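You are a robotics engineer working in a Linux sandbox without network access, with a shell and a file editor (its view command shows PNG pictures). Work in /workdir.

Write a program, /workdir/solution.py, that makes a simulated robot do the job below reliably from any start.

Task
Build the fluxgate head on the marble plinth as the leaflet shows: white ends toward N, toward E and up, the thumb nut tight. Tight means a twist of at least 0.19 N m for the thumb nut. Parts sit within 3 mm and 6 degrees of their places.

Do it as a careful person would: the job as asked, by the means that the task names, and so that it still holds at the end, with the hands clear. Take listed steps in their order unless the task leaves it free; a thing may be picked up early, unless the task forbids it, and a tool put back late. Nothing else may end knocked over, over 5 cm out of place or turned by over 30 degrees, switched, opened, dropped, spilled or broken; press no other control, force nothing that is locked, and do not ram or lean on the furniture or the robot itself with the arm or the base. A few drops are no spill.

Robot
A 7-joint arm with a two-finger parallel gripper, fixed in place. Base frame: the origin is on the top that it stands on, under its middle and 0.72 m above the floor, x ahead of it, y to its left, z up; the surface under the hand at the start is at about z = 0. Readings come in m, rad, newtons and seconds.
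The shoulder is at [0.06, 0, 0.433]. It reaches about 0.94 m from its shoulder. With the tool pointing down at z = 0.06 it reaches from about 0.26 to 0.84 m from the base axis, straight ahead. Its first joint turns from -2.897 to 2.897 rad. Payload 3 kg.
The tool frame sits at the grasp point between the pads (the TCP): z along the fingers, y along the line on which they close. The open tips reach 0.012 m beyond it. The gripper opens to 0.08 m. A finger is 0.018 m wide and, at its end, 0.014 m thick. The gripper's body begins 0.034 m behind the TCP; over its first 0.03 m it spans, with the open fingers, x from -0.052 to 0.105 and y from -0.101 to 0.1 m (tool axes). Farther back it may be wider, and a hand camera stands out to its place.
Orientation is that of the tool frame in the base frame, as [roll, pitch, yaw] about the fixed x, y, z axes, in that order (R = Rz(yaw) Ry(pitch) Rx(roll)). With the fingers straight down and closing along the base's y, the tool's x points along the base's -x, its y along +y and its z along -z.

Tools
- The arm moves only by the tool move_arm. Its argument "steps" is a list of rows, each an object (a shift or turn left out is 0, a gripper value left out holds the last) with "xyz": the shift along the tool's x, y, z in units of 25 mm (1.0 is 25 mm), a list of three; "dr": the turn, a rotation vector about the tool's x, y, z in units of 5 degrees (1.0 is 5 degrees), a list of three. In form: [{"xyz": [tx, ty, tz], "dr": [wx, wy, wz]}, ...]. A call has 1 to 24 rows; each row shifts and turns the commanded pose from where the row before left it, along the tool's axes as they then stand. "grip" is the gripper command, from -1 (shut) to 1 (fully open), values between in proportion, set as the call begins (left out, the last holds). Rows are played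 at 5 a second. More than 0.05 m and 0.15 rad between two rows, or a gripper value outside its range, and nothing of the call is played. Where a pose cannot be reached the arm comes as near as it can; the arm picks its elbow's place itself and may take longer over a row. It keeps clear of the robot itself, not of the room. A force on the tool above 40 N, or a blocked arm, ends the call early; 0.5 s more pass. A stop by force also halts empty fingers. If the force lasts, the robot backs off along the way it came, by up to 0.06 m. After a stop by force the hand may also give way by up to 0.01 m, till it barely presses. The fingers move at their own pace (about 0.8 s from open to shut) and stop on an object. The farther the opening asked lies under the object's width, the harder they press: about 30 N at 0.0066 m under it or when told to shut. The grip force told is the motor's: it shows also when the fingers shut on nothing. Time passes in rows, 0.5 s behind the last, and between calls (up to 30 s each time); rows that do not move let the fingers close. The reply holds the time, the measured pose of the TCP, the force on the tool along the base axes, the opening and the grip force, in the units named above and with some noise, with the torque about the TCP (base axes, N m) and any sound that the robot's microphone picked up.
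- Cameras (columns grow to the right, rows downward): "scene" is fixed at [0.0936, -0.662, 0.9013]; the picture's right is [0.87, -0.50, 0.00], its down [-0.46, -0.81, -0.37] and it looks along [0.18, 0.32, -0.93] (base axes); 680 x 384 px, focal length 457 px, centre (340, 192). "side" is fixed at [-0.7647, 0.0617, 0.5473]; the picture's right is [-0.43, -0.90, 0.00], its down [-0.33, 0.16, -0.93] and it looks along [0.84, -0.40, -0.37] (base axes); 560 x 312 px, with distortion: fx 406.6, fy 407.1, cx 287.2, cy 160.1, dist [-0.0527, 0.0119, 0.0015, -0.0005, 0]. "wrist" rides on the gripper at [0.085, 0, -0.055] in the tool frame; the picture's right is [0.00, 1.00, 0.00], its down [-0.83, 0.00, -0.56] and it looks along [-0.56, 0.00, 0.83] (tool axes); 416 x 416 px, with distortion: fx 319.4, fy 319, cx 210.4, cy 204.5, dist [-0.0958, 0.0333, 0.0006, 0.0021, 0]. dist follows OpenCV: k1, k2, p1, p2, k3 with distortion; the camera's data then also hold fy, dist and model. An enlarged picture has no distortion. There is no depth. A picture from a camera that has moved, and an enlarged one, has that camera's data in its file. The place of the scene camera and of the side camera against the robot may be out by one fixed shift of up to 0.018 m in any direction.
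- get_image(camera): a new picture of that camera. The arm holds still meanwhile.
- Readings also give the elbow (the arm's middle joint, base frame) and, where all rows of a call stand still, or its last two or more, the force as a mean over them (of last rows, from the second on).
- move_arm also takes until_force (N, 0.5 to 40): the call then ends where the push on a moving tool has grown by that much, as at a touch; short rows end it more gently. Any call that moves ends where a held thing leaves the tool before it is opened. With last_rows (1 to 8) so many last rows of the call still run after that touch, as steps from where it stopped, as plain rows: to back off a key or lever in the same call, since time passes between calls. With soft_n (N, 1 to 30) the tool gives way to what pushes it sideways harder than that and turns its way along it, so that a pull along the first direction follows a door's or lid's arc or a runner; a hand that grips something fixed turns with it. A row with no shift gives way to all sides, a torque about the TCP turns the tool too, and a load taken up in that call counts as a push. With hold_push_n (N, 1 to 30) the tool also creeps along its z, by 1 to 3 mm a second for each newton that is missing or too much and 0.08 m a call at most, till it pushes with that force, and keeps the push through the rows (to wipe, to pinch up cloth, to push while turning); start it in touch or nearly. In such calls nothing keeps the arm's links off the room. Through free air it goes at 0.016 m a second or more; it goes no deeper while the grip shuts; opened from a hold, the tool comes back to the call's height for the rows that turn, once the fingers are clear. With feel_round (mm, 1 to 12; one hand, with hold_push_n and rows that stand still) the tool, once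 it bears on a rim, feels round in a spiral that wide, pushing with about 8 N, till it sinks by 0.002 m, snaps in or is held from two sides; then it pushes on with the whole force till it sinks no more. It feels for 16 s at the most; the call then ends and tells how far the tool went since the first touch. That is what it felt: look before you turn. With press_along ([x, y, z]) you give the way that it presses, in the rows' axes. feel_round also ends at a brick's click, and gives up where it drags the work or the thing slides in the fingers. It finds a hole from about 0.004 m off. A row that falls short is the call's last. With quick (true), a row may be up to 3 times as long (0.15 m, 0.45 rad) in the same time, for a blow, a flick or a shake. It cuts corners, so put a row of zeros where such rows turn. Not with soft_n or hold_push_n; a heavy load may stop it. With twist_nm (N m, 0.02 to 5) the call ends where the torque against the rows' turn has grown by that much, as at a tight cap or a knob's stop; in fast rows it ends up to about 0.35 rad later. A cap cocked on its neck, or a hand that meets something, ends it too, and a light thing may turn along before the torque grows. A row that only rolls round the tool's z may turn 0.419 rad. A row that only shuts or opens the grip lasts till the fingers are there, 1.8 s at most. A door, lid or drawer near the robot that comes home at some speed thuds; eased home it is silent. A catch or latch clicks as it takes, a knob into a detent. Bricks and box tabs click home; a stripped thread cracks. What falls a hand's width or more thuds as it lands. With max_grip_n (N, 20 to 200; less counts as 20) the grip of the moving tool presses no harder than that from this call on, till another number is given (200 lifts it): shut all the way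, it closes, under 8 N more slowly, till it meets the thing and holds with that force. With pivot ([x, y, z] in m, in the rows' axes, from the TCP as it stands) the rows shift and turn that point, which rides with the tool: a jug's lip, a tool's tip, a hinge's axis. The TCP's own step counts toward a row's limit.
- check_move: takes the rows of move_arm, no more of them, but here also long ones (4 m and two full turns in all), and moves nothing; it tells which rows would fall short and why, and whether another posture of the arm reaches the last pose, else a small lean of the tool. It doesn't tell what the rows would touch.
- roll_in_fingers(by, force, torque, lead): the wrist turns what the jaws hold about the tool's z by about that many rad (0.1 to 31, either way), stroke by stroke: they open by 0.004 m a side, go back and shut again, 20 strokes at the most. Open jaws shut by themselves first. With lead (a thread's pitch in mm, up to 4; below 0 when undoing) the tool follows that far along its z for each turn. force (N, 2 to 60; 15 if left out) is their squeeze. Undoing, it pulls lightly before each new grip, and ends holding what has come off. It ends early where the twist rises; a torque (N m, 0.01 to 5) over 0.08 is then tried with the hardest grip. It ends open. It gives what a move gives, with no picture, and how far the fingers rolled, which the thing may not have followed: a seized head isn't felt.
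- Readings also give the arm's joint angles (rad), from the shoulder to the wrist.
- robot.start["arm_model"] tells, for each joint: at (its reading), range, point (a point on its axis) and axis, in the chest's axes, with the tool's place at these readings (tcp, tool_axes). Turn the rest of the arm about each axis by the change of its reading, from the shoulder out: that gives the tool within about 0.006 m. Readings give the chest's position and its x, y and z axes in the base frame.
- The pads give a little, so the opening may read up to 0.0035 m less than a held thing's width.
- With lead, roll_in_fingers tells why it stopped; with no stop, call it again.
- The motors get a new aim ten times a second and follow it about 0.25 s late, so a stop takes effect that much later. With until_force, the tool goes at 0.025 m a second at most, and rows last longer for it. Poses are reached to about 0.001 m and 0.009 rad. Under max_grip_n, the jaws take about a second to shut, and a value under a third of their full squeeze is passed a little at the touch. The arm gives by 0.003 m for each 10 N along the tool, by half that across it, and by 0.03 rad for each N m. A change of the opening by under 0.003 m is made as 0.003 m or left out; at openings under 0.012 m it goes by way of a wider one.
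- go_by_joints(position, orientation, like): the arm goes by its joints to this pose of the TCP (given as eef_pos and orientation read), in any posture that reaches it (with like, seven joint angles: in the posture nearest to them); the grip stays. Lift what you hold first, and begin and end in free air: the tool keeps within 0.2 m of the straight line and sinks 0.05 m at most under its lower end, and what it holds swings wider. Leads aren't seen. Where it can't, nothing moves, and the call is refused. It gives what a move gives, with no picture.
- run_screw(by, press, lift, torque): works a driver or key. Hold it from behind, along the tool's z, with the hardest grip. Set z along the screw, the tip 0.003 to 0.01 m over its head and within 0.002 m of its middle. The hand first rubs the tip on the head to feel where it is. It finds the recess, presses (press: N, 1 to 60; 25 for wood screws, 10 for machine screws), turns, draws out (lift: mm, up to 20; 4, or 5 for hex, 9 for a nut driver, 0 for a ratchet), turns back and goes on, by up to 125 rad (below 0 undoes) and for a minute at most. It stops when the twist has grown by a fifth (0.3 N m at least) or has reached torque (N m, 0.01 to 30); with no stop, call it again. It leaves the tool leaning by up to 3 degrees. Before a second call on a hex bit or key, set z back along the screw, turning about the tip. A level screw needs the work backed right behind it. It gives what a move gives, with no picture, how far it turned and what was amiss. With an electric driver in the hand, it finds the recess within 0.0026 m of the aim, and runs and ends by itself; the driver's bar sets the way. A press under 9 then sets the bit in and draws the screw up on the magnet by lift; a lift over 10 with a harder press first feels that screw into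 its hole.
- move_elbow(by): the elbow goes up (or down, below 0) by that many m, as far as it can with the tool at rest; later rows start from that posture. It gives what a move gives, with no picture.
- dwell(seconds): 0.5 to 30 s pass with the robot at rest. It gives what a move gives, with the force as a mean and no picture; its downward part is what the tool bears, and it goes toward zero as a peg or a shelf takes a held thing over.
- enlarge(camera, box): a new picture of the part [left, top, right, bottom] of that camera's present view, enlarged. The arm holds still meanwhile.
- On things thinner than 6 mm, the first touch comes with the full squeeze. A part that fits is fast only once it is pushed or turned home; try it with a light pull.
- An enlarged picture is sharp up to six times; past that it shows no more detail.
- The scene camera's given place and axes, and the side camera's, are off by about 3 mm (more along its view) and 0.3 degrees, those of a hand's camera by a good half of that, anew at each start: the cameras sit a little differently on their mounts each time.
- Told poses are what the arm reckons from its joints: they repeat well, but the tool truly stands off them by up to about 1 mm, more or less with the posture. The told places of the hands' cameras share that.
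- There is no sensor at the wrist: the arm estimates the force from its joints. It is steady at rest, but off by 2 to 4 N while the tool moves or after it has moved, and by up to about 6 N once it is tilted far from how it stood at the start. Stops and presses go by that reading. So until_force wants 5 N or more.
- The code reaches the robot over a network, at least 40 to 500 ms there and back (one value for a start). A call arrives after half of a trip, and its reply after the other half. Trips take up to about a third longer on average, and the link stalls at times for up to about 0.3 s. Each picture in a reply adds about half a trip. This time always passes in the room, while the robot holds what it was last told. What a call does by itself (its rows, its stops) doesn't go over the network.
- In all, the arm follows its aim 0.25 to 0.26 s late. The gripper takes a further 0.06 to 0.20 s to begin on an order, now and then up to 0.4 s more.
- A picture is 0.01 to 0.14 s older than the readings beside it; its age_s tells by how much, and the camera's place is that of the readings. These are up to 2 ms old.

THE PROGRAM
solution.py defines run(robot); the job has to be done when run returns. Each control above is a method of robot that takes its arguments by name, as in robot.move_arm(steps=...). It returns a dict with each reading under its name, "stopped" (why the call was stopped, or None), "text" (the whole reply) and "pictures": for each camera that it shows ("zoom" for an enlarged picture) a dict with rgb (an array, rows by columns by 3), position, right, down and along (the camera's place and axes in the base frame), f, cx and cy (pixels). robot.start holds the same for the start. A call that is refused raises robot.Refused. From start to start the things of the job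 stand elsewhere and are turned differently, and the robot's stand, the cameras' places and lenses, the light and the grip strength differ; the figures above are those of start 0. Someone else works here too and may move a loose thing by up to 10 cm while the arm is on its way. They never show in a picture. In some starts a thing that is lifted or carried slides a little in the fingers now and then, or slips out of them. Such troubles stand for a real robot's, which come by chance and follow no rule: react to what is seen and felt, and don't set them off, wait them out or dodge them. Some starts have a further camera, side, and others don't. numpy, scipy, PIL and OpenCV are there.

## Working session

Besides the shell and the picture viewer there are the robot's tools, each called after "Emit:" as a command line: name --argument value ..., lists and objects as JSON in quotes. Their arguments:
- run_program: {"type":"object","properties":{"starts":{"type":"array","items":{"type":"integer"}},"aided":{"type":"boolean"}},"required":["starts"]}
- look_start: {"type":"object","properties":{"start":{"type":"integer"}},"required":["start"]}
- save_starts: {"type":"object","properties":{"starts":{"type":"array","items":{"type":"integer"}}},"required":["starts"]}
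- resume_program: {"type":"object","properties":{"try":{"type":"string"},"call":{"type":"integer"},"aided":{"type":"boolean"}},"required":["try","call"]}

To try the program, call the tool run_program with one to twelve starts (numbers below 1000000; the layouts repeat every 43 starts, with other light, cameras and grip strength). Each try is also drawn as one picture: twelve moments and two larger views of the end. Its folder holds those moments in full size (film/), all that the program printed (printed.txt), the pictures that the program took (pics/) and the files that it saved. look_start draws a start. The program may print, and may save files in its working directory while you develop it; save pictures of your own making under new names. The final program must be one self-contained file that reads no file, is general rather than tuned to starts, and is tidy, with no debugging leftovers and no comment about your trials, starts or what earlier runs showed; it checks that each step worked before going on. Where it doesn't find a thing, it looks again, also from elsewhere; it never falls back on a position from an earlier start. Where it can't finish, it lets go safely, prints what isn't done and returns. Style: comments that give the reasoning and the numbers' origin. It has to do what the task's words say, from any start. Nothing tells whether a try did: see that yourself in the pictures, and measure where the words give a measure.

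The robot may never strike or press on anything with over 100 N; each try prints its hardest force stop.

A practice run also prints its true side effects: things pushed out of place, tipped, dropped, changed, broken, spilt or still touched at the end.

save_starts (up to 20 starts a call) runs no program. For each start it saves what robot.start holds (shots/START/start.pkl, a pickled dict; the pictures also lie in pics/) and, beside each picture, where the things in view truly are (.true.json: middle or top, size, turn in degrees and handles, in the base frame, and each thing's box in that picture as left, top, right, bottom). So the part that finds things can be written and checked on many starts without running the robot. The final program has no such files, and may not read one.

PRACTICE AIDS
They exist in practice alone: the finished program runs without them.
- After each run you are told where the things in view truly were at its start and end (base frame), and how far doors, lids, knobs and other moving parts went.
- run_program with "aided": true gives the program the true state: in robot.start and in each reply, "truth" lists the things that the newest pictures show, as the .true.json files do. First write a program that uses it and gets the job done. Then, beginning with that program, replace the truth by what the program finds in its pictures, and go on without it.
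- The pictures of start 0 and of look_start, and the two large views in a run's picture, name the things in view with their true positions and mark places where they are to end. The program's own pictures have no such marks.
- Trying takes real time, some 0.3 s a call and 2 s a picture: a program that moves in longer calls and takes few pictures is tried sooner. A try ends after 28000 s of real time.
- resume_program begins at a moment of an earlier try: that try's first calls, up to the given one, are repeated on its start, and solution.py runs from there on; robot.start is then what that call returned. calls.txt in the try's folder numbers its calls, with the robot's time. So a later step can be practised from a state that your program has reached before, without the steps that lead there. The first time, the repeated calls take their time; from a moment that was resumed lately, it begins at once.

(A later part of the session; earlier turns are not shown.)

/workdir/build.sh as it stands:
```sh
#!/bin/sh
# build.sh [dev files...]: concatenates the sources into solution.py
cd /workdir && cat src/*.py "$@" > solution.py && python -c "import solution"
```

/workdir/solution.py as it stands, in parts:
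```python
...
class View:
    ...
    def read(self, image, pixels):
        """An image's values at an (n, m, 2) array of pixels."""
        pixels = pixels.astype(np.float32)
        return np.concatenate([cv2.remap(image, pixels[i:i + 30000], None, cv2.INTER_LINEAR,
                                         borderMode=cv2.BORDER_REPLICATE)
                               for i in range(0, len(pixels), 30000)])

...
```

```bash
cd /workdir && cat src/a_shapes.py
```

```text
"""Builds the fluxgate head on its marble plinth.

The leaflet's order is kept: red sensor (white end to N), green sensor (white
end to E), blue sensor (white end up), clamp strap, thumb nut.

Every thing has a small solid model. The scene camera tells roughly where a
thing is; the hand's camera then fits the model's outline to a few tenths of a
millimetre. A held part and its seat are measured in the same pictures just
before it goes in, so errors of the camera's mount, of the arm's joints and of
the grip drop out. The same models keep the hand and the arm off the room.

Poses are 4x4 matrices in the base frame. Lengths are in m, but for the
models' own measures, which are in mm.
"""
import itertools
import math
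import re
from collections import namedtuple
from contextlib import suppress
from functools import lru_cache

import cv2
import numpy as np
from numpy.linalg import inv, norm
from scipy.optimize import least_squares
from scipy.spatial import ConvexHull
from scipy.spatial.transform import Rotation

MM = 1e-3
DEG = np.pi / 180
UP = np.array([0.0, 0.0, 1.0])
SAME = np.eye(4)


class Stuck(Exception):
    """The job cannot go on."""


class Setback(Stuck):
    """A step did not work; the part can be tried again."""


class Misgrip(Setback):
    """The part has to be laid down and taken anew."""


# ---------------------------------------------------------------- poses

def frame(shift=(0, 0, 0), turn=(0, 0, 0)):
    pose = np.eye(4)
    pose[:3, :3] = cv2.Rodrigues(np.array(turn, float))[0]
    pose[:3, 3] = shift
    return pose


def flat(x, y, yaw, z=0.0):
    return frame((x, y, z), (0, 0, yaw))


def apply(pose, points):
    return np.asarray(points, float) @ pose[:3, :3].T + pose[:3, 3]


def turn_of(pose):
    return Rotation.from_matrix(pose[:3, :3]).as_rotvec()


def yaw_of(pose):
    return np.arctan2(pose[1, 0], pose[0, 0])


def raised(pose, height):
    return frame(height * UP) @ pose


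def backed(pose, distance):
    """The tool drawn back along its own z."""
    return pose @ frame(-distance * UP)


def angle(a, b):
    return np.arccos(np.clip(a @ b / (norm(a) * norm(b)), -1, 1))


def near(a, b, distance, turn=np.inf):
    return norm(a[:3, 3] - b[:3, 3]) < distance and norm(turn_of(inv(a) @ b)) < turn


def stations(path, step, turn=0.1):
    """Poses along straight legs through the path, no more than a step and a turn apart."""
    poses = []
    for start, end in zip(path, path[1:]):
        change = inv(start) @ end
        count = int(max(norm(change[:3, 3]) / step, norm(turn_of(change)) / turn)) + 1
        poses += [start @ frame(change[:3, 3] * k / count, turn_of(change) * k / count)
                  for k in range(1, count + 1)]
    return poses


def pointing_down(yaw, pitch=0.0, roll=0.0):
    """Fingers down, tool x at the yaw. Pitch > 0 lifts the camera's side."""
    return (flat(0, 0, yaw) @ frame(turn=(np.pi, 0, 0))
            @ frame(turn=(0, pitch, 0)) @ frame(turn=(roll, 0, 0)))


# ---------------------------------------------------------------- models

# Each paint's colour as a multiple of the table's grey.
PAINTS = {
    'table': (1.0, 1.0, 1.0), 'marble': (1.3, 1.22, 1.22), 'white': (1.6, 1.5, 1.5),
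    'red': (1.3, 0.3, 0.28), 'green': (0.3, 0.85, 0.45), 'blue': (0.3, 0.55, 1.25),
    'copper': (0.9, 0.4, 0.15), 'brown': (0.55, 0.35, 0.28), 'brass': (1.05, 0.8, 0.28),
    'wood': (1.15, 0.8, 0.45), 'black': (0.38, 0.36, 0.38), 'dark': (0.15, 0.12, 0.1),
    'robot': (0.5, 0.5, 0.5)}
PAINT = {name: index for index, name in enumerate(PAINTS)}
COLOURS = np.array(list(PAINTS.values()))


def box(xs, ys, zs):
    return np.array(list(itertools.product(xs, ys, zs)), float)


def ring(radius, z, count=40, x=0.0, y=0.0):
    a = np.arange(count) * 2 * np.pi / count
    return np.c_[x + radius * np.cos(a), y + radius * np.sin(a), np.full(count, z)]


def lathe(*profile, x=0.0, y=0.0):
    """The corners of a round body about a vertical axis, from (radius, z) pairs."""
    return np.vstack([ring(r, z, x=x, y=y) for r, z in profile])


def quarters(points, count):
    return apply(flat(0, 0, count * np.pi / 2), points)


class Solid:
    """The convex hull of some corners, in one paint."""

    def __init__(self, corners, paint):
        self.corners = np.asarray(corners, float) * MM
        self.paint = PAINT[paint]
        hull = ConvexHull(self.corners)
        facets = hull.equations
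        self.planes = facets[np.unique(facets.round(6), axis=0, return_index=True)[1]]
        edges = np.array([(tri[k - 1], tri[k - 2], i, j)
                          for i, (tri, beside) in enumerate(zip(hull.simplices, hull.neighbors))
                          for k, j in enumerate(beside)
                          if j > i and facets[i, :3] @ facets[j, :3] < 0.99999])
        self.edges = self.corners[edges[:, :2]]
        self.edge_normals = facets[edges[:, 2:], :3]
        self.middle = self.corners.mean(0)
        self.radius = norm(self.corners - self.middle, axis=1).max()

    def span(self, origin, rays):
        """How far along each ray it enters and leaves (inf, -inf for a miss)."""
        enter, leave = np.full(len(rays), np.inf), np.full(len(rays), -np.inf)
        to = self.middle - origin
        close = np.flatnonzero(to @ to - (rays @ to) ** 2 < self.radius ** 2)
        slope = rays[close] @ self.planes[:, :3].T
        slope[np.abs(slope) < 1e-12] = 1e-12
        t = -(self.planes[:, :3] @ origin + self.planes[:, 3]) / slope
        first = np.where(slope < 0, t, -np.inf).max(1)
        last = np.where(slope > 0, t, np.inf).min(1)
        hit = (first < last) & (first > 0)
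        enter[close[hit]], leave[close[hit]] = first[hit], last[hit]
        return enter, leave


class Shape:
    """Solids less holes. Marks are groups of (look, points) that tell it in a picture."""

    def __init__(self, solids, holes=(), marks=()):
        self.solids = [Solid(*s) for s in solids]
        self.holes = [Solid(*h) for h in holes]
        self.marks = [(look, np.asarray(points, float) * MM) for look, points in marks]
        self.corners = np.vstack([s.corners for s in self.solids])
        edges = np.vstack([s.edges for s in self.solids])
        skin = np.linspace(edges[:, 0], edges[:, 1], 12).reshape(-1, 3)
        self.skin = skin[np.unique((skin / 0.004).round(), axis=0, return_index=True)[1]]     # a point every 4 mm
        self.middle = (self.corners.min(0) + self.corners.max(0)) / 2
        self.radius = norm(self.corners - self.middle, axis=1).max()


def cast(things, origin, rays):
    """Depth and paint of what each ray meets first, among (shape, pose) pairs."""
    depth, paint = np.full(len(rays), np.inf), np.full(len(rays), PAINT['table'])
    for shape, pose in things:
        start, ways = apply(inv(pose), origin), rays @ pose[:3, :3]
        holes = [(hole.paint, *hole.span(start, ways)) for hole in shape.holes]
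        for solid in shape.solids:
            enter, leave = solid.span(start, ways)
            seen = np.full(len(rays), solid.paint)
            for lining, first, last in holes * 2:       # twice: one hole may lead into another
                inside = (enter >= first - 1e-7) & (enter < last)
                enter[inside], seen[inside] = last[inside], lining
            hit = (enter < leave) & (enter < depth)
            depth[hit], paint[hit] = enter[hit], seen[hit]
    return depth, paint


def clearance(things, points, radii=0.0, cap=0.05):
    """A lower bound of the gap between balls at the points and the things."""
    radii = np.broadcast_to(radii, len(points))
    gap = cap
    for shape, pose in things:
        local = apply(inv(pose), points)
        close = norm(local - shape.middle, axis=1) - radii < shape.radius + gap
        local, sizes = local[close], radii[close]
        for solid in shape.solids if len(local) else ():
            close = norm(local - solid.middle, axis=1) - sizes < solid.radius + gap
            if close.any():
                outside = (local[close] @ solid.planes[:, :3].T + solid.planes[:, 3]).max(1)
                gap = min(gap, (outside - sizes[close]).min())
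    return gap


# All measures below come from outlines fitted to enlarged pictures from many sides.

def make_plinth():
    """Origin on the table under its middle, x toward E, y toward N."""
    solids = [(box((-77.5, 77.5), (-77.5, 77.5), (11, 40)), 'marble'),
              (lathe((13, 40), (13, 75.5), x=34, y=34), 'brown'),
              (lathe((7, 40), (7, 76.6), (6.4, 77.2), x=-34, y=-34), 'brass'),
              (lathe((2.9, 77.2), (2.9, 98), (2, 99), x=-34, y=-34), 'brass'),
              (box((-10, 10), (58, 76), (39, 40.2)), 'red'),
              (box((56, 76), (-9, 9), (39, 40.2)), 'green'),
              (box((50, 70), (51, 69), (39, 40.2)), 'blue')]
    cradles = []
    for k, floor in enumerate((61.2, 44.2, 61.2, 44.2)):
        top = floor + 8.8
        wall = np.vstack([box((34.1, 52.4), (8.3, 12.4), (floor, top - 1.6)),
                          box((34.1, 52.4), (9.9, 12.4), (top,))])
        for corners in (box((34.1, 52.4), (-12.4, 12.4), (40, floor)), wall, wall * (1, -1, 1),
                        box((48.4, 52.4), (-12.4, 12.4), (floor, top))):
            solids.append((quarters(corners, k), 'brown'))
        cradles.append(('brown', quarters(box((39, 48), (-8, 0, 8), (floor + 3,)), k)))
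    label = box((-7, 7), (-7, 0, 7), (40,))
    marks = [('brown', ring(9, 70, 8, 34, 34))] + cradles + [
        ('brass', box((-34,), (-34,), (50, 60, 70, 77))),
        ('label red', label + (0, 67, 0)), ('label green', label + (66, 0, 0)),
        ('label blue', label + (60, 60, 0)),
        ('grey', np.vstack([ring(5, 40, 4), box((-66, 66), (-66, -40), (40,)),
                            box((-66, -40), (40, 66), (40,))]))]
    return Shape(solids, marks=marks)


def make_bar(colour):
    """A red or green sensor. Origin in its middle, x toward the white end, the marks on its top."""
    def tube(radius, start, end):
        return lathe((radius, start), (radius, end))[:, [2, 0, 1]]
    side = (-7.85, 7.85)
    return Shape([(box((34, 48), side, side), 'white'), (box((-48, -34), side, side), colour),
                  (tube(7.05, 7, 34), colour), (tube(7.05, -34, -7), colour),
                  (tube(6.9, -7, 7), 'copper')],
                 marks=[('warm', box((-3, 0, 3), (-2, 2), (5.5,))),
                        (colour, box((12, 18, 24, 29), (-3, 0, 3), (5.5,))),
                        (colour, box((-12, -24, -34, -44), (-3, 0, 3), (5.5,))),
                        ('white', box((39, 44), (-3, 3), (6,))),
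                        ('not ' + colour, box((-30, -15, 15, 30, 42), (-15, 15), (0,))),
                        ('not ' + colour, box((-60, 40), (-3, 3), (6,)))])


def make_rod():
    """The blue sensor. Origin in the middle of its foot, z toward the white end, the marks on its -x side."""
    return Shape([(lathe((6.5, 0), (8, 1.5), (8, 19), (7.15, 19.8)), 'blue'),
                  (lathe((7.15, 19.8), (7.15, 34)), 'blue'), (lathe((6.95, 34), (6.95, 48)), 'copper'),
                  (lathe((7.15, 48), (7.15, 62)), 'blue'),
                  (lathe((8, 62), (8, 74.2), (6.2, 76)), 'white')],
                 marks=[(look, box((-5.5,), (-2, 2), zs)) for look, zs in (
                     ('warm', (38, 41, 44)), ('blue', (4, 12, 20, 29)), ('blue', (53, 57)), ('white', (67, 72)),
                     ('not blue', (-12, 68)))])


HOLE = 48.1     # the strap's holes from its middle: half the way from stud to socket


def make_strap():
    """Origin on its underside between the holes, x toward the wide hole."""
    body = np.vstack([lathe((15, 0), (15, 9), x=HOLE), lathe((11, 0), (11, 9), x=-HOLE)])
    holes = [(lathe(*profile, x=x), 'black') for x, r in ((HOLE, 8.65), (-HOLE, 3.5))
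             for profile in (((r + 1.1, 9.01), (r, 7.9)), ((r, 7.91), (r, 1.09)),
                             ((r, 1.1), (r + 1.1, -0.01)))]
    inside = np.array([(x, y * (9 + x / 24), 7) for x in range(-40, 40, 10) for y in (-1, 0, 1)])
    beside = [np.array([(x, y * (18.5 + x / 24), 7) for x in range(-50, 51, 20)]) for y in (-1, 1)]
    return Shape([(body, 'black')], holes,
                 marks=[('black', [(0, 0, 7)]), ('black', inside), ('black', ring(11.5, 7, 8, HOLE)),
                        ('black', ring(7, 7, 8, -HOLE)), ('not black', beside[0]), ('not black', beside[1]),
                        ('not black', box((-66,), (-5, 5), (7,))), ('not black', box((70,), (-5, 5), (7,)))])


def make_nut():
    """Origin on its axis at the collar's face."""
    return Shape([(lathe((12.2, 4), (12.9, 4.7), (12.9, 12.3), (12.2, 13)), 'brass'), (lathe((8, 0), (8, 4)), 'brass')],
                 [(lathe((3.05, -0.01), (3.05, 13.01)), 'dark')],
                 marks=[('brass', [(7, 0, 10)]), ('brass', ring(8, 10, 12)), ('not warm', ring(20, 8, 12))])


PLINTH = make_plinth()
PARTS = {'red sensor': make_bar('red'), 'green sensor': make_bar('green'), 'blue sensor': make_rod(),
         'clamp strap': make_strap(), 'thumb nut': make_nut()}

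# The blue sensor stands 5 mm over the table in a wooden block, the strap lies 14 mm up on a rest.
BLOCK = Shape([(lathe((22, 0), (22, 20)), 'wood')], [(lathe((9, 5), (9, 20.01)), 'dark')],
              marks=[('wood', [(16, 0, 18)]), ('wood', ring(17, 17, 12)), ('not warm', ring(31, 10, 12)),
                     ('white', ring(3, 77, 4))])
REST = Shape([(box((-38, 38), (-20, 20), (0, 4)), 'wood')]
             + [(box((x - 4.7, x + 4.7), (-19.5, 19.5), (4, 14)), 'wood') for x in (-30, 30)],
             marks=[('wood', [(30, 0, 14)]), ('wood', box((-30, 30), (-15, 0, 15), (14,))),
                    ('warm', box((-15, 0, 15), (-15, 0, 15), (4,))), ('not warm', box((-20, 0, 20), (-27, 27), (2,))),
                    ('not warm', box((-47, 47), (-12, 12), (6,)))])


def make_leaflet():
    """An A3 board that leans back over its foot. Origin under its middle, y to its back."""
    def face(across, upward):
        return box(across, (0,), (0,) * len(upward)) + np.outer(
            np.tile(upward, len(across)), (0, 0.458, 0.889)) + (0, -96.5, 0)
    # Two rows of four pictures on pale paper; the last one is a dark square.
    marks = [('dim', face((147,), (62,))), ('dim', face((117, 177), (32, 62, 92))),
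             ('pale', face(np.arange(-180, 181, 60), (8, 138))), ('dim', face(np.arange(-180, 181, 60), (-15,))),
             ('pale', face((-202,), (30, 60, 90, 170))), ('pale', face((200,), (30, 60, 90, 170, 200)))]
    for upward in (66, 196):
        marks.append(('dim', face((-163, -143, -60, -40, 37, 57, 137, 157), (upward - 8, upward + 8))))
        marks.append(('pale', face((-103, -3, 98), (upward - 35, upward, upward + 25))))
    return Shape([(np.vstack([box((-210, 210), (-97, 97), (0,)), box((-210, 210), (38, 45), (265,))]), 'white')],
                 marks=marks)


LEAFLET = make_leaflet()
# The wall runs along the table's back, no nearer than the leaflet's foot.
WALL = Shape([(box((-1500, 1500), (115, 400), (0, 1500)), 'table')])
# The arm's plate, its foot and first link, and the post behind them.
STAND = Shape([(box((-190, 152), (-152, 152), (68, 102)), 'robot'), (lathe((115, 0), (115, 68)), 'robot'),
               (lathe((105, 102), (75, 240), x=50), 'robot'), (lathe((75, 240), (85, 450), x=60), 'robot'),
               (lathe((40, 102), (40, 1000), x=-160, y=110), 'robot')])
TABLE = Shape([(box((-2000, 2000), (-2000, 2000), (-300, 0)), 'table')])

# Where each part belongs, in the plinth's frame.
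SEATS = {'red sensor': flat(0, 0, 90 * DEG, 0.0522), 'green sensor': flat(0, 0, 0, 0.0692),
         'blue sensor': flat(0.034, 0.034, 0, 0.044), 'clamp strap': flat(0, 0, 45 * DEG, 0.0772),
         'thumb nut': flat(-0.034, -0.034, 0, 0.0862)}
# The nut slides 7 mm down the stud's plain tip; the last 6 mm are M6 thread.
THREAD, PITCH = 6 * MM, 1 * MM

# The hand in the tool frame: its underside, its body (thicker toward the middle), the
# flange and the handle over it, the box on its back, the camera and the camera's stalk.
HAND_BOXES = [((-20, 20), (-98, 98), (-44, -34)), ((-21, 21), (-102, 102), (-100, -44)),
              ((-26, 26), (-65, 65), (-100, -46)), ((-31, 31), (-30, 30), (-105, -50)),
              ((-42, 42), (-42, 42), (-160, -105)), ((-28, 28), (-92, 92), (-142, -100)),
              ((-52, -30), (-18, 18), (-80, -38)), ((76, 106), (-14, 14), (-82, -46)),
              ((30, 85), (-6, 6), (-105, -70))]
TIP = 0.012     # the fingertips beyond the TCP


def finger_boxes(opening):
    """Both fingers: the 18 x 14 mm end with the pad, and the cranked shank."""
    half = opening / 2 / MM
    return [((-x, x), (side * (half + inner), side * (half + outer)), zs) for side in (-1, 1)
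            for x, inner, outer, zs in ((9, 0, 14, (-8, 12)), (10, 4, 20, (-20, -8)), (10.5, 6, 26, (-34, -20)))]


def skin(boxes, step):
    """Points on the boxes' faces, at most a step (mm) apart."""
    points = []
    for spans in boxes:
        grid = box(*[np.linspace(a, b, int(np.ceil(abs(b - a) / step)) + 1) for a, b in spans])
        points.append(grid[np.isclose(grid[:, :, None], np.array(spans)).any((1, 2))])
    return np.vstack(points) * MM


HAND_SKIN = np.vstack([skin(HAND_BOXES[:1], 6), skin(HAND_BOXES[1:], 12)])


@lru_cache(maxsize=None)
def finger_skin(opening):
    return skin(finger_boxes(opening), 4)


def hand_shape(opening):
    """What of the hand its own camera sees, drawn 1 mm fuller to be sure of what it hides."""
    return Shape([(box(*[(min(span) - 1, max(span) + 1) for span in spans]), 'robot')
                  for spans in HAND_BOXES[:2] + finger_boxes(opening)])
```

```bash
cd /workdir && cat src/b_vision.py src/c_arm.py
```

```text
# ---------------------------------------------------------------- pictures

class View:
    """A picture without distortion, and its camera.

    The mount corrects the camera's told place. The hand is what the picture shows of it, as a list of things.
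    """

    def __init__(self, picture, mount=SAME, hand=()):
        self.hand = hand
        axes = np.c_[picture['right'], picture['down'], picture['along']]
        self.told = frame(picture['position'], Rotation.from_matrix(axes).as_rotvec())
        self.pose = self.told @ mount
        self.f = picture['f']
        self.centre = np.array([picture['cx'], picture['cy']]) - 0.5     # pixels counted at their middles
        self.image = cv2.GaussianBlur(picture['rgb'].astype(np.float32), (0, 0), 0.8)
        self.size = np.array(self.image.shape[1::-1])
        self.looks = {}

    @property
    def eye(self):
        return self.pose[:3, 3]

    def project(self, points, pose=None):
        local = apply(inv(self.pose if pose is None else pose), points)
        return local[..., :2] / np.maximum(local[..., 2:], 1e-3) * self.f + self.centre

    def rays(self, pixels):
        rays = np.c_[(pixels - self.centre) / self.f, np.ones(len(pixels))] @ self.pose[:3, :3].T
        return rays / norm(rays, axis=1, keepdims=True)

    def shows(self, pixels, border=0):
        return ((pixels >= border) & (pixels <= self.size - 1 - border)).all(-1)

    def read(self, image, pixels):
        """An image's values at an (n, m, 2) array of pixels."""
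        pixels = pixels.astype(np.float32)
        return np.concatenate([cv2.remap(image, pixels[i:i + 30000], None, cv2.INTER_LINEAR,
                                         borderMode=cv2.BORDER_REPLICATE)
                               for i in range(0, len(pixels), 30000)])

    def look(self, name):
        """How much each pixel looks like a paint or a kind of paint, from 0 to 1."""
        if not self.looks:
            self.looks = self._sort_pixels()
        if name.startswith('not '):
            return 1 - self.looks[name[4:]]
        if name.startswith('label '):       # half of a label is its white letter, and a cradle may hide it
            return 0.3 + 0.7 * self.looks[name[6:]]
        return self.looks[name]

    def _sort_pixels(self):
        # Logarithms turn exposure and colour cast into offsets. The cast is taken
        # from the greyish pixels, the light from each pixel's wide neighbourhood.
        logs = np.log(self.image + 6)
        light = logs.mean(2)
        tint = (logs[..., 0] - logs[..., 1] / 2 - logs[..., 2] / 2) + 0.866j * (logs[..., 1] - logs[..., 2])
        grey = tint[(np.abs(tint) < 0.3) & (light >= np.median(light))]
        if len(grey):
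            tint = tint - np.median(grey.real) - 1j * np.median(grey.imag)
        window = min(0.13 * self.f / max(self.eye[2], 0.05), self.size.min() * 0.8)
        small = cv2.resize((light * 40).astype(np.uint8), None, fx=0.25, fy=0.25, interpolation=cv2.INTER_AREA)
        light = light - cv2.resize(cv2.medianBlur(small, int(window / 8) * 2 + 1), tuple(self.size)) / 40

        def ramp(values, low, high):
            return np.clip((values - low) / (high - low), 0, 1)

        def hue(degrees, spread, strong):
            off = np.angle(tint * np.exp(-1j * degrees * DEG)) / DEG
            return ramp(np.abs(off), 2 * spread, spread) * ramp(np.abs(tint), strong * 0.4, strong)

        grey = ramp(np.abs(tint), 0.4, 0.2)
        looks = {'red': hue(0, 9, 0.6), 'green': hue(140, 25, 0.35), 'blue': hue(218, 25, 0.4),
                 'brass': hue(44, 9, 0.55), 'wood': hue(33, 10, 0.45), 'warm': hue(30, 22, 0.45),
                 'brown': hue(16, 14, 0.35) * ramp(light, -0.1, -0.45), 'grey': grey * ramp(light, -0.6, -0.3),
                 'white': grey * ramp(light, -0.1, 0.25), 'black': grey * ramp(light, -0.25, -0.6),
                 'pale': grey * ramp(light, 0, 0.1), 'dim': ramp(light, 0, -0.12)}
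        return {name: image.astype(np.float32) for name, image in looks.items()}


FAINT = 0.45     # a likeness under this is no sighting


def likeness(view, marks, poses):
    """How well the marks match at each pose: the geometric mean over their groups."""
    total, alive = np.zeros(len(poses)), np.arange(len(poses))
    for look, points in marks:
        pixels = view.project(points @ poses[alive, :3, :3].swapaxes(1, 2) + poses[alive, None, :3, 3])
        values = np.where(view.shows(pixels), view.read(view.look(look), pixels), 0.3)
        total[alive] += np.log(0.05 + 0.95 * values.mean(1)) / len(marks)
        alive = alive[total[alive] > np.log(FAINT)]
        if not len(alive):
            break
    return np.exp(total)


def all_round(count):
    return np.arange(count) * 2 * np.pi / count


def headings(yaws, *lies):
    return np.array([flat(0, 0, yaw) @ lie for lie in lies or [SAME] for yaw in yaws])


def search(views, marks, turns, around, reach, others, step=0.003, heights=None):
    """The likeliest poses of a thing within reach of a point, as (likeness, pose) pairs, the best first.

    Its first mark is put on every spot of that look which the others neither hide nor take
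    up, and the thing is tried there in each of the turns. The spots are as high as the turns
    have that mark, or at the given heights; to tell those apart, two views have to agree.
    """
    look, points = marks[0]
    anchors = turns[:, :3, :3] @ points[0] + turns[:, :3, 3]
    steps = np.arange(-reach, reach, step)
    spots = box(around[0] + steps, around[1] + steps, anchors[:1, 2] if heights is None else heights)
    values = np.zeros((len(views), len(spots)))
    for row, view in zip(values, views):
        pixels = view.project(spots)
        row[:] = view.read(view.look(look), pixels[:, None])[:, 0] * view.shows(pixels)
        lit = row > 0.3
        row[lit] *= (cast([*others, *view.hand], view.eye, view.rays(pixels[lit]))[0]
                     > norm(spots[lit] - view.eye, axis=1) - 0.004)
    values = np.sort(values, axis=0)[-2:].min(0)
    spots = spots[np.argsort(-values)[:min(np.sum(values > 0.3), 20000)]]
    if not len(spots):
        return []
    scores = np.zeros((len(turns), len(spots)))
    for row, turn, anchor in zip(scores, turns, anchors):
        poses = np.tile(turn, (len(spots), 1, 1))
        poses[:, :3, 3] += spots - anchor
        row[:] = np.sort([likeness(view, marks, poses) for view in views], axis=0)[-2:].mean(0)
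    found, turns = [], Rotation.from_matrix(turns[:, :3, :3])
    while len(found) < 3 and scores.max() > FAINT:
        row, column = np.unravel_index(scores.argmax(), scores.shape)
        close = norm(spots - spots[column], axis=1) < 0.03
        alike = (turns * turns[row].inv()).magnitude() < 0.4
        # The marks leave some play, so take the middle of the poses that do as well as the best.
        rows, columns = np.nonzero((scores > scores.max() - 0.015) & close & alike[:, None])
        turn = turns[rows].mean()
        found.append((scores.max(), frame(spots[columns].mean(0) - turn.apply(points[0]), turn.as_rotvec())))
        scores[:, close] = 0
    return found


def outline(view, shape, pose, others):
    """Points of the shape where the picture should show one paint against another.

    Gives them in the shape's frame, with their pixels, the edges' normals there
    and the step in colour along these normals.
    """
    eye = apply(inv(pose), view.eye)
    edges = np.vstack([s.edges for s in shape.solids + shape.holes])
    normals = np.vstack([s.edge_normals for s in shape.solids + shape.holes])
    facing = np.einsum('nj,nkj->nk', eye - edges[:, 0], normals) > 0
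    sharp = (normals[:, 0] * normals[:, 1]).sum(1) < 0.9
    edges = edges[(facing[:, 0] != facing[:, 1]) | sharp]
    ends = view.project(apply(pose, edges))
    along = ends[:, 1] - ends[:, 0]
    run = np.r_[0, np.cumsum(np.clip(norm(along, axis=1), 1e-6, 1500))]
    stops = np.arange(2, run[-1], 4.0)                  # a point every 4 pixels
    edge = np.searchsorted(run, stops) - 1
    share = ((stops - run[edge]) / np.diff(run)[edge])[:, None]
    points = edges[edge, 0] * (1 - share) + edges[edge, 1] * share
    pixels = view.project(apply(pose, points))
    inside = view.shows(pixels, 4)
    points, pixels, along = points[inside], pixels[inside], along[edge][inside]
    across = along[:, ::-1] * (-1, 1) / np.maximum(norm(along, axis=1, keepdims=True), 1e-9)
    probes = np.vstack([pixels + across * d for d in (-0.1, 0.1, -2, 2)])
    depth, paint = (a.reshape(4, -1) for a in cast([(shape, pose), *others, *view.hand], view.eye, view.rays(probes)))
    keep = ((np.abs(depth[:2].min(0) - norm(points - eye, axis=1)) < 2.5 * MM) & (paint[0] != paint[1])
            & (paint[:2] == paint[2:]).all(0) & (paint != PAINT['robot']).all(0))
    return points[keep], pixels[keep], across[keep], (COLOURS[paint[1]] - COLOURS[paint[0]])[keep]


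def find_edges(view, pixels, across, step, reach):
    """How far along its normal each edge truly lies (pixels), and how clear it is (0 to 1)."""
    offsets = np.arange(-reach - 1.0, reach + 2)
    line = pixels[:, None] + offsets[None, :, None] * across[:, None]
    sideways = (across[:, ::-1] * (1, -1))[:, None]
    colours = sum(view.read(view.image, line + d * sideways) for d in (-1.5, 0, 1.5)) / 3
    either = (np.ptp(step, axis=1) < 0.15) & (np.abs(step.mean(1)) < 0.6)       # shaded white is darker than marble
    step = step - 0.7 * step.mean(1, keepdims=True)     # shadows change the light, not the tint
    step /= norm(step, axis=1, keepdims=True)
    slope = np.einsum('nmc,nc->nm', colours[:, 2:] - colours[:, :-2], step) / 2
    slope[either] = np.maximum(slope[either], -0.7 * slope[either])
    offsets = offsets[1:-1]
    peak = np.clip((slope * (1 - 0.3 * (offsets / reach) ** 2)).argmax(1), 1, len(offsets) - 2)
    before, at, after = (slope[np.arange(len(peak)), peak + d] for d in (-1, 0, 1))
    good = (at >= before) & (at >= after) & (at > 0.8)
    offset = offsets[peak] + 0.5 * (before - after) / np.minimum(before - 2 * at + after, -1e-6)
    return np.where(good, offset, 0), np.where(good, np.minimum(at / 4, 1), 0)


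ON_TABLE = (0.02, 0.02, 0.5 * MM, 1e-4, 1e-4, 0.3)      # how freely a fit may shift (m) and turn (rad)
MOUNT_PLAY = (2 * MM,) * 3 + (0.2 * DEG,) * 3           # the hand camera's, as the robot's data give it
MODEL_PLAY = 0.2 * MM       # a model may be this much too full or too lean, which must not pass for distance


def fit(views, shape, pose, others=(), play=ON_TABLE, axes=None, reaches=(5, 3, 1.5, 0.8), mount=None):
    """Moves a pose until the shape's outline lies on the pictures' edges.

    Edges are sought within each reach (mm) in turn. The play counts in the frame
    'axes' (upright at the shape's middle if left out). With a mount, the camera's
    mount is fitted too. Gives the pose, the share of the outline that was found
    in place, and the mount.
    """
    axes = frame(apply(pose, shape.middle)) if axes is None else axes
    offset = inv(axes) @ pose
    scale = np.r_[play, MODEL_PLAY / shape.radius, MOUNT_PLAY if mount is not None else ()]

    def state(x):
        x = x * scale
        return axes @ frame(x[:3], x[3:6]) @ offset, None if mount is None else mount @ frame(x[7:10], x[10:])

    def misses(x):
        """Each point's distance from its edge, in mm at the thing."""
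        moved, camera = state(x)
        return np.concatenate([
            ((view.project(apply(moved, points + (points - shape.middle) * x[6] * scale[6]),
                           None if camera is None else view.told @ camera) - edge) * across).sum(1) * grain
            for view, points, edge, across, grain in found])

    def cost(x):
        # Cauchy's loss: a wrong edge pulls little. Neighbouring points err together, hence the 0.5.
        miss = misses(x)
        return np.r_[np.sign(miss) * np.sqrt(np.log1p((miss / soft) ** 2)) * weights * 0.5, x]

    x = np.zeros(len(scale))
    for reach in reaches:
        moved, camera = state(x)
        found, weights = [], []
        for view in views:
            if camera is not None:
                view.pose = view.told @ camera
            points, pixels, across, step = outline(view, shape, moved, others)
            if len(points):
                grain = norm(apply(moved, shape.middle) - view.eye) / view.f / MM
                off, clear = find_edges(view, pixels, across, step, max(3, round(reach / grain)))
                found.append((view, points, pixels + off[:, None] * across, across, grain))
                weights.append(clear)
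        if sum(map(len, weights)) < 15:
            return pose, 0.0, mount
        weights, soft = np.concatenate(weights), max(reach / 3.5, 0.5 * found[0][4])
        x = least_squares(cost, x, max_nfev=15).x
    moved, camera = state(x)
    return moved, np.mean((np.abs(misses(x)) < 2 * soft) & (weights > 0)), camera


# ---------------------------------------------------------------- the arm

def pose_of(reply):
    return frame(reply['eef_pos'], Rotation.from_euler('xyz', reply['orientation']).as_rotvec())


class Chain:
    """The arm's joints, as the robot's own model tells them."""

    def __init__(self, start):
        model = start['arm_model']
        chest = frame(start['chest position'])
        chest[:3, :3] = np.transpose(start['chest axes'])
        self.at, self.limits = np.array(model['at']), np.array(model['range'])
        self.points = apply(chest, model['point'])
        self.axes = model['axis'] @ chest[:3, :3].T / norm(model['axis'], axis=1, keepdims=True)
        self.tool = pose_of(start)
        self.shoulder = self.points[0]

    def place(self, joints):
        """The tool's pose, and each joint's point and axis."""
        pose, points, axes = np.eye(4), [], []
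        for point, axis, turn in zip(self.points, self.axes, joints - self.at):
            points.append(apply(pose, point))
            axes.append(pose[:3, :3] @ axis)
            about = frame(turn=axis * turn)
            about[:3, 3] = point - about[:3, :3] @ point
            pose = pose @ about
        return pose @ self.tool, np.array(points), np.array(axes)

    def bearing(self, point):
        return np.arctan2(*(point - self.shoulder)[1::-1])

    def guess(self, pose, swivel=0.0):
        """A posture to solve from, with the elbow straight up or swung aside."""
        bearing, middle = self.bearing(pose[:3, 3]), self.limits[6].mean()
        wrist = middle + (bearing - yaw_of(pose) - middle) % (2 * np.pi) - np.pi
        return np.array([bearing - 0.7 * swivel, 0.4, swivel, 2.0, 0, np.pi - 2.4, wrist])

    def spans(self, pose):
        """Whether the arm is long enough: 0.72 m to the wrist, which is 0.21 m behind the TCP and 0.088 m aside."""
        *across, along = apply(inv(pose), self.shoulder) + 0.21 * UP
        return np.hypot(norm(across) - 0.088, along) < 0.72

    def solve(self, pose, joints, slack=0.03):
        """Joint angles for a pose near the given ones, the third joint kept; None if out of reach."""
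        if not self.spans(pose):
            return None
        joints, free = np.array(joints, float), [0, 1, 3, 4, 5, 6]
        for _ in range(25):
            tool, points, axes = self.place(joints)
            miss = np.r_[pose[:3, 3] - tool[:3, 3], 0.3 * turn_of(pose @ inv(tool))]    # 1 rad as 0.3 m
            if norm(miss) < 0.3 * MM:
                return joints if self.slack(joints) > slack else None
            jacobian = np.c_[np.cross(axes, tool[:3, 3] - points), 0.3 * axes][free]
            step = np.linalg.solve(jacobian @ jacobian.T + 1e-5 * np.eye(6), jacobian @ miss)
            joints[free] += step / max(1, np.abs(step).max() / 0.4)
        return None

    def slack(self, joints):
        """How far (rad) the joints are from their limits, and the elbow from straight (0.47 rad)."""
        return min((joints - self.limits[:, 0]).min(), (self.limits[:, 1] - joints).min(), joints[3] - 0.55)

    def balls(self, joints):
        """Balls that hold the upper arm, the forearm and the wrist."""
        tool, points, _ = self.place(joints)
        spine = np.array([*points[[1, 2, 3, 4]], apply(tool, (0, 0, -0.22)), apply(tool, (0, 0, -0.13))])
        radii = np.array([0.08, 0.08, 0.1, 0.1, 0.055, 0.05])
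        return (np.linspace(spine[:-1], spine[1:], 6).reshape(-1, 3), np.linspace(radii[:-1], radii[1:], 6).ravel())


class Arm:
    """Moves the tool to poses, and keeps the newest readings."""

    def __init__(self, robot):
        self.robot = robot
        self.chain = Chain(robot.start)
        self.note(robot.start)

    def note(self, reply):
        self.reply, self.pose = reply, pose_of(reply)
        self.joints, self.opening = np.array(reply['joint angles']), reply['grip_width']
        return reply['stopped']

    def rows(self, path, step):
        """From the measured pose, so that each move makes up for what friction left over from the last."""
        poses = [self.pose] + stations([self.pose, *path], step)
        changes = [inv(a) @ b for a, b in zip(poses, poses[1:])]
        return [{'xyz': (c[:3, 3] / 0.025).tolist(), 'dr': (turn_of(c) / (5 * DEG)).tolist()} for c in changes]

    def can_follow(self, *path):
        return not self.robot.check_move(steps=self.rows(path, 0.03)[:24]).get('would fall short')

    def play(self, path, step, **options):
        """Gives the reason if the move was stopped."""
        rows = self.rows(path, step)
        for first in range(0, len(rows), 24):
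            if self.note(self.robot.move_arm(steps=rows[first:first + 24], **options)):
                break
        return self.reply['stopped']

    def move(self, *path, step=0.025, **options):
        """Straight legs through free air."""
        stopped = self.play(path, step, **options)
        if stopped or not near(self.pose, path[-1], 0.005):
            raise Setback(f'the hand did not get through: {stopped or "it fell short"}')

    def creep(self, *path):
        """Close to other things: at 25 mm/s, and ready to stop at a touch. The force reads up to 6 N off."""
        self.move(*path, until_force=10.0)

    def feel(self, *path, force=7.0):
        """Along a path until something resists. A stop comes 0.25 s late: at 7 mm/s that adds some 5 N."""
        return self.play(path, 1.4 * MM, until_force=force)

    def feel_round(self):
        """Presses down lightly and lets the robot seek the opening in a spiral."""
        self.note(self.robot.move_arm(steps=[{}] * 5, hold_push_n=8, feel_round=4,
                                      press_along=(-self.pose[2, :3]).tolist()))

    def roll(self, by, **options):
        """Turns the thumb nut stroke by stroke, with all the squeeze that the fingers have."""
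        return self.note(self.robot.roll_in_fingers(by=by, force=60, lead=np.sign(by) * PITCH / MM, **options))

    def swing(self, joints, pose=None):
        """By the joints, in legs short enough for the robot to take the way that was checked."""
        legs = np.linspace(self.joints, joints, int(np.abs(joints - self.joints)[:6].max()) + 2)[1:]
        for leg in legs:
            end = pose if pose is not None and np.allclose(leg, joints) else self.chain.place(leg)[0]
            try:
                stopped = self.note(self.robot.go_by_joints(
                    position=end[:3, 3].tolist(), like=leg.tolist(),
                    orientation=Rotation.from_matrix(end[:3, :3]).as_euler('xyz').tolist()))
            except self.robot.Refused as refusal:
                stopped = refusal
            if stopped:
                raise Setback(f'the arm did not get there: {stopped}')

    def open_to(self, opening):
        """0 shuts. The rows give the fingers the 1.2 s that they may take."""
        self.note(self.robot.move_arm(steps=[{}] * 4, grip=min(opening / 0.04 - 1, 1.0)))

    def rest(self):
        self.note(self.robot.dwell(seconds=0.5))
```

```bash
cd /workdir && awk 'length>120 {print FILENAME":"FNR": "length}' src/*.py; ./build.sh && python -m pyflakes solution.py; python - <<'E'
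import re,ast,collections
s=open('/workdir/solution.py').read()
t=ast.parse(s)
names=set()
for n in ast.walk(t):
    if isinstance(n,(ast.FunctionDef,ast.ClassDef)): names.add(n.name)
for n in t.body:
    if isinstance(n,ast.Assign):
        for x in ast.walk(n.targets[0]):
            if isinstance(x,ast.Name): names.add(x.id)
for n in sorted(names):
    if len(re.findall(r'\b'+n+r'\b',s))<2: print('unused',n)
E
cat dev/hooks.py | cut -c1-200; cat dev/ed.py
```

```text
src/d_plan.py:70: 122
src/d_plan.py:254: 122
src/e_job.py:17: 121
src/e_job.py:206: 121
src/e_job.py:213: 123
src/e_job.py:295: 125
src/e_job.py:307: 123
src/e_job.py:321: 126


# ================================================================ development hooks
import pickle as _pickle, time as _time, traceback as _tb
from PIL import Image as _Image
_n = [0]; _T0 = _time.time(); _fits = []; _job = [None]
_names = {id(v): k for k, v in SHAPES.items()}
def _p(T): return f'{(T[:3,3]*1e3).round(1).tolist()} yaw {yaw_of(T)/DEG:.1f} tilt {np.degrees(np.arccos(min(1,abs(T[2,2])))):.1f}'
_View_init = View.__init__
def _vi(self, picture, *a, **k):
    _View_init(self, picture, *a, **k); self.picture = picture
View.__init__ = _vi
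_fit = fit
def fit(views, shape, pose, others=(), *a, **k):
    r = _fit(views, shape, pose, others, *a, **k); _n[0] += 1
    nm = _names.get(id(shape))
    print(f'   fit#{_n[0]} {nm} share {r[1]:.2f} {_p(r[0])} d {((r[0]-pose)[:3,3]*1e3).round(1).tolist()}'
          + (f' mount {(r[2][:3,3]*1e3).round(2)} {(turn_of(r[2])/DEG).round(2)}' if r[2] is not None else ''))
    _fits.append(dict(n=_n[0], views=[(v.picture, v.pose, [(h[1], _job[0].arm.opening) for h in v.hand]) for v in views], name=nm, pose=pose,
                      others=[(_names.get(id(s)), p) for s, p in others], a=a, k=k, result=r))
    return r
def _trace(cls, name, show=lambda s, a, r: ''):
    f = getattr(cls, name)
    def g(self, *a, **k):
        try: r = f(self, *a, **k)
        except Setback as e:
            if not getattr(e, 'told', 0): print(f'!! {name}: {e}'); e.told = 1
            raise
        print(f'{name} {show(self, a, r)}'); return r
    setattr(cls, name, g)
_st = lambda s: f"t={s.reply['t']} {_p(s.pose)} F={s.reply['contact_force']} w={s.opening} {(s.reply['stopped'] or '')[:110]}{' HEARD ' + str(s.reply['heard']) if s.reply.get('heard') else ''}"
_trace(Arm, 'play', lambda s, a, r: f"err {((s.pose-a[0][-1])[:3,3]*1e3).round(1).tolist()} " + _st(s) + (' SOUND ' + str(s.reply.get('sound')) if s.reply.get('sound') else ''))
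_trace(Arm, 'swing', lambda s, a, r: f"dq {np.abs(s.joints-a[0]).max():.2f} q {s.joints.round(1).tolist()} " + _st(s))
_trace(Arm, 'open_to', lambda s, a, r: f"{a[0]:.3f} f={s.reply['finger_force']} " + _st(s))
_trace(Arm, 'feel_round', lambda s, a, r: _st(s))
_trace(Arm, 'roll', lambda s, a, r: f"by {a[0]:.1f} rolled {s.reply.get('fingers rolled')} strokes {s.reply.get('strokes')} " + _st(s))
_trace(Job, 'lower', lambda s, a, r: f'=== {r} h {(s.arm.pose[2,3]-a[0][2,3])*1e3:.1f}')
_trace(Job, 'thread', lambda s, a, r: f'=== {r}')
_trace(Arm, 'can_follow', lambda s, a, r: str(r))
_trace(Planner, 'choose', lambda s, a, r: a[0] + (f' cost {r.cost:.1f} {_p(r.tool)} x {inv(r.held)[0,3]*1e3:.0f} o {r.opening}' if r else ' NONE'))
_trace(Job, 'sight_load', lambda s, a, r: f"held {(s.load.held[:3,3]*1e3).round(2).tolist()} x {s.load.held[:3,0].round(3).tolist()} z {s.load.held[:3,2].round(3).tolist()}")
_trace(Job, 'match', lambda s, a, r: f"{a[0]} {_p(s.places[a[0]]) if r else None}")
_trace(Job, 'candidates', lambda s, a, r: a[0] + ' ' + ' '.join(f'{c[0]:.2f}@{(c[1][:3,3]*1e3).round().astype(int).tolist()}' for c in r[:3]))
for _m in ('draw_out', 'survey', 'examine', 'seems_home', 'spot_plinth', 'pick', 'seat', 'tighten', 'set_aside', 'find', 'install'):
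    _trace(Job, _m, lambda s, a, r: f"=== {a[0] if a and isinstance(a[0], str) else ''} {r if r is not None else ''} real {_time.time()-_T0:.0f}s")
_Job_init = Job.__init__
def _ji(self, robot): _Job_init(self, robot); _job[0] = self
Job.__init__ = _ji
_run = run
def run(robot):
    import sys as _sys, io as _io
    _out = _sys.stdout; _log = open('trace.txt', 'w')
    class _Tee:
        buf = ''
        def write(self, t):
            _log.write(t); self.buf += t
            while '\n' in self.buf:
                l, self.buf = self.buf.split('\n', 1)
                if l.startswith(('Once', 'Stopped', 'Not done', 'The head', 'Traceback', '  File', 'DROP', 'set_aside', 'examine', 'draw_out')) or 'Error' in l: _out.write(l[:120] + '\n')
        def flush(self): _log.flush()
    _sys.stdout = _Tee()
    try: _run(robot)
    except Exception: print(_tb.format_exc())
    finally: _pickle.dump(_fits, open('fits.pkl', 'wb')); _log.close(); _sys.stdout = _out; print(f'real {_time.time()-_T0:.0f}s')
class Ed:
    def __init__(s,p): s.p=p; s.s=open(p).read()
    def sub(s,a,b):
        assert s.s.count(a)>=1,a
        s.s=s.s.replace(a,b); return s
    def between(s,a,b,new):
        i=s.s.index(a); j=s.s.index(b,i) if b else len(s.s); s.s=s.s[:i]+new+s.s[j:]; return s
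    def save(s): open(s.p,'w').write(s.s)
python3.13: No module named pyflakes
```

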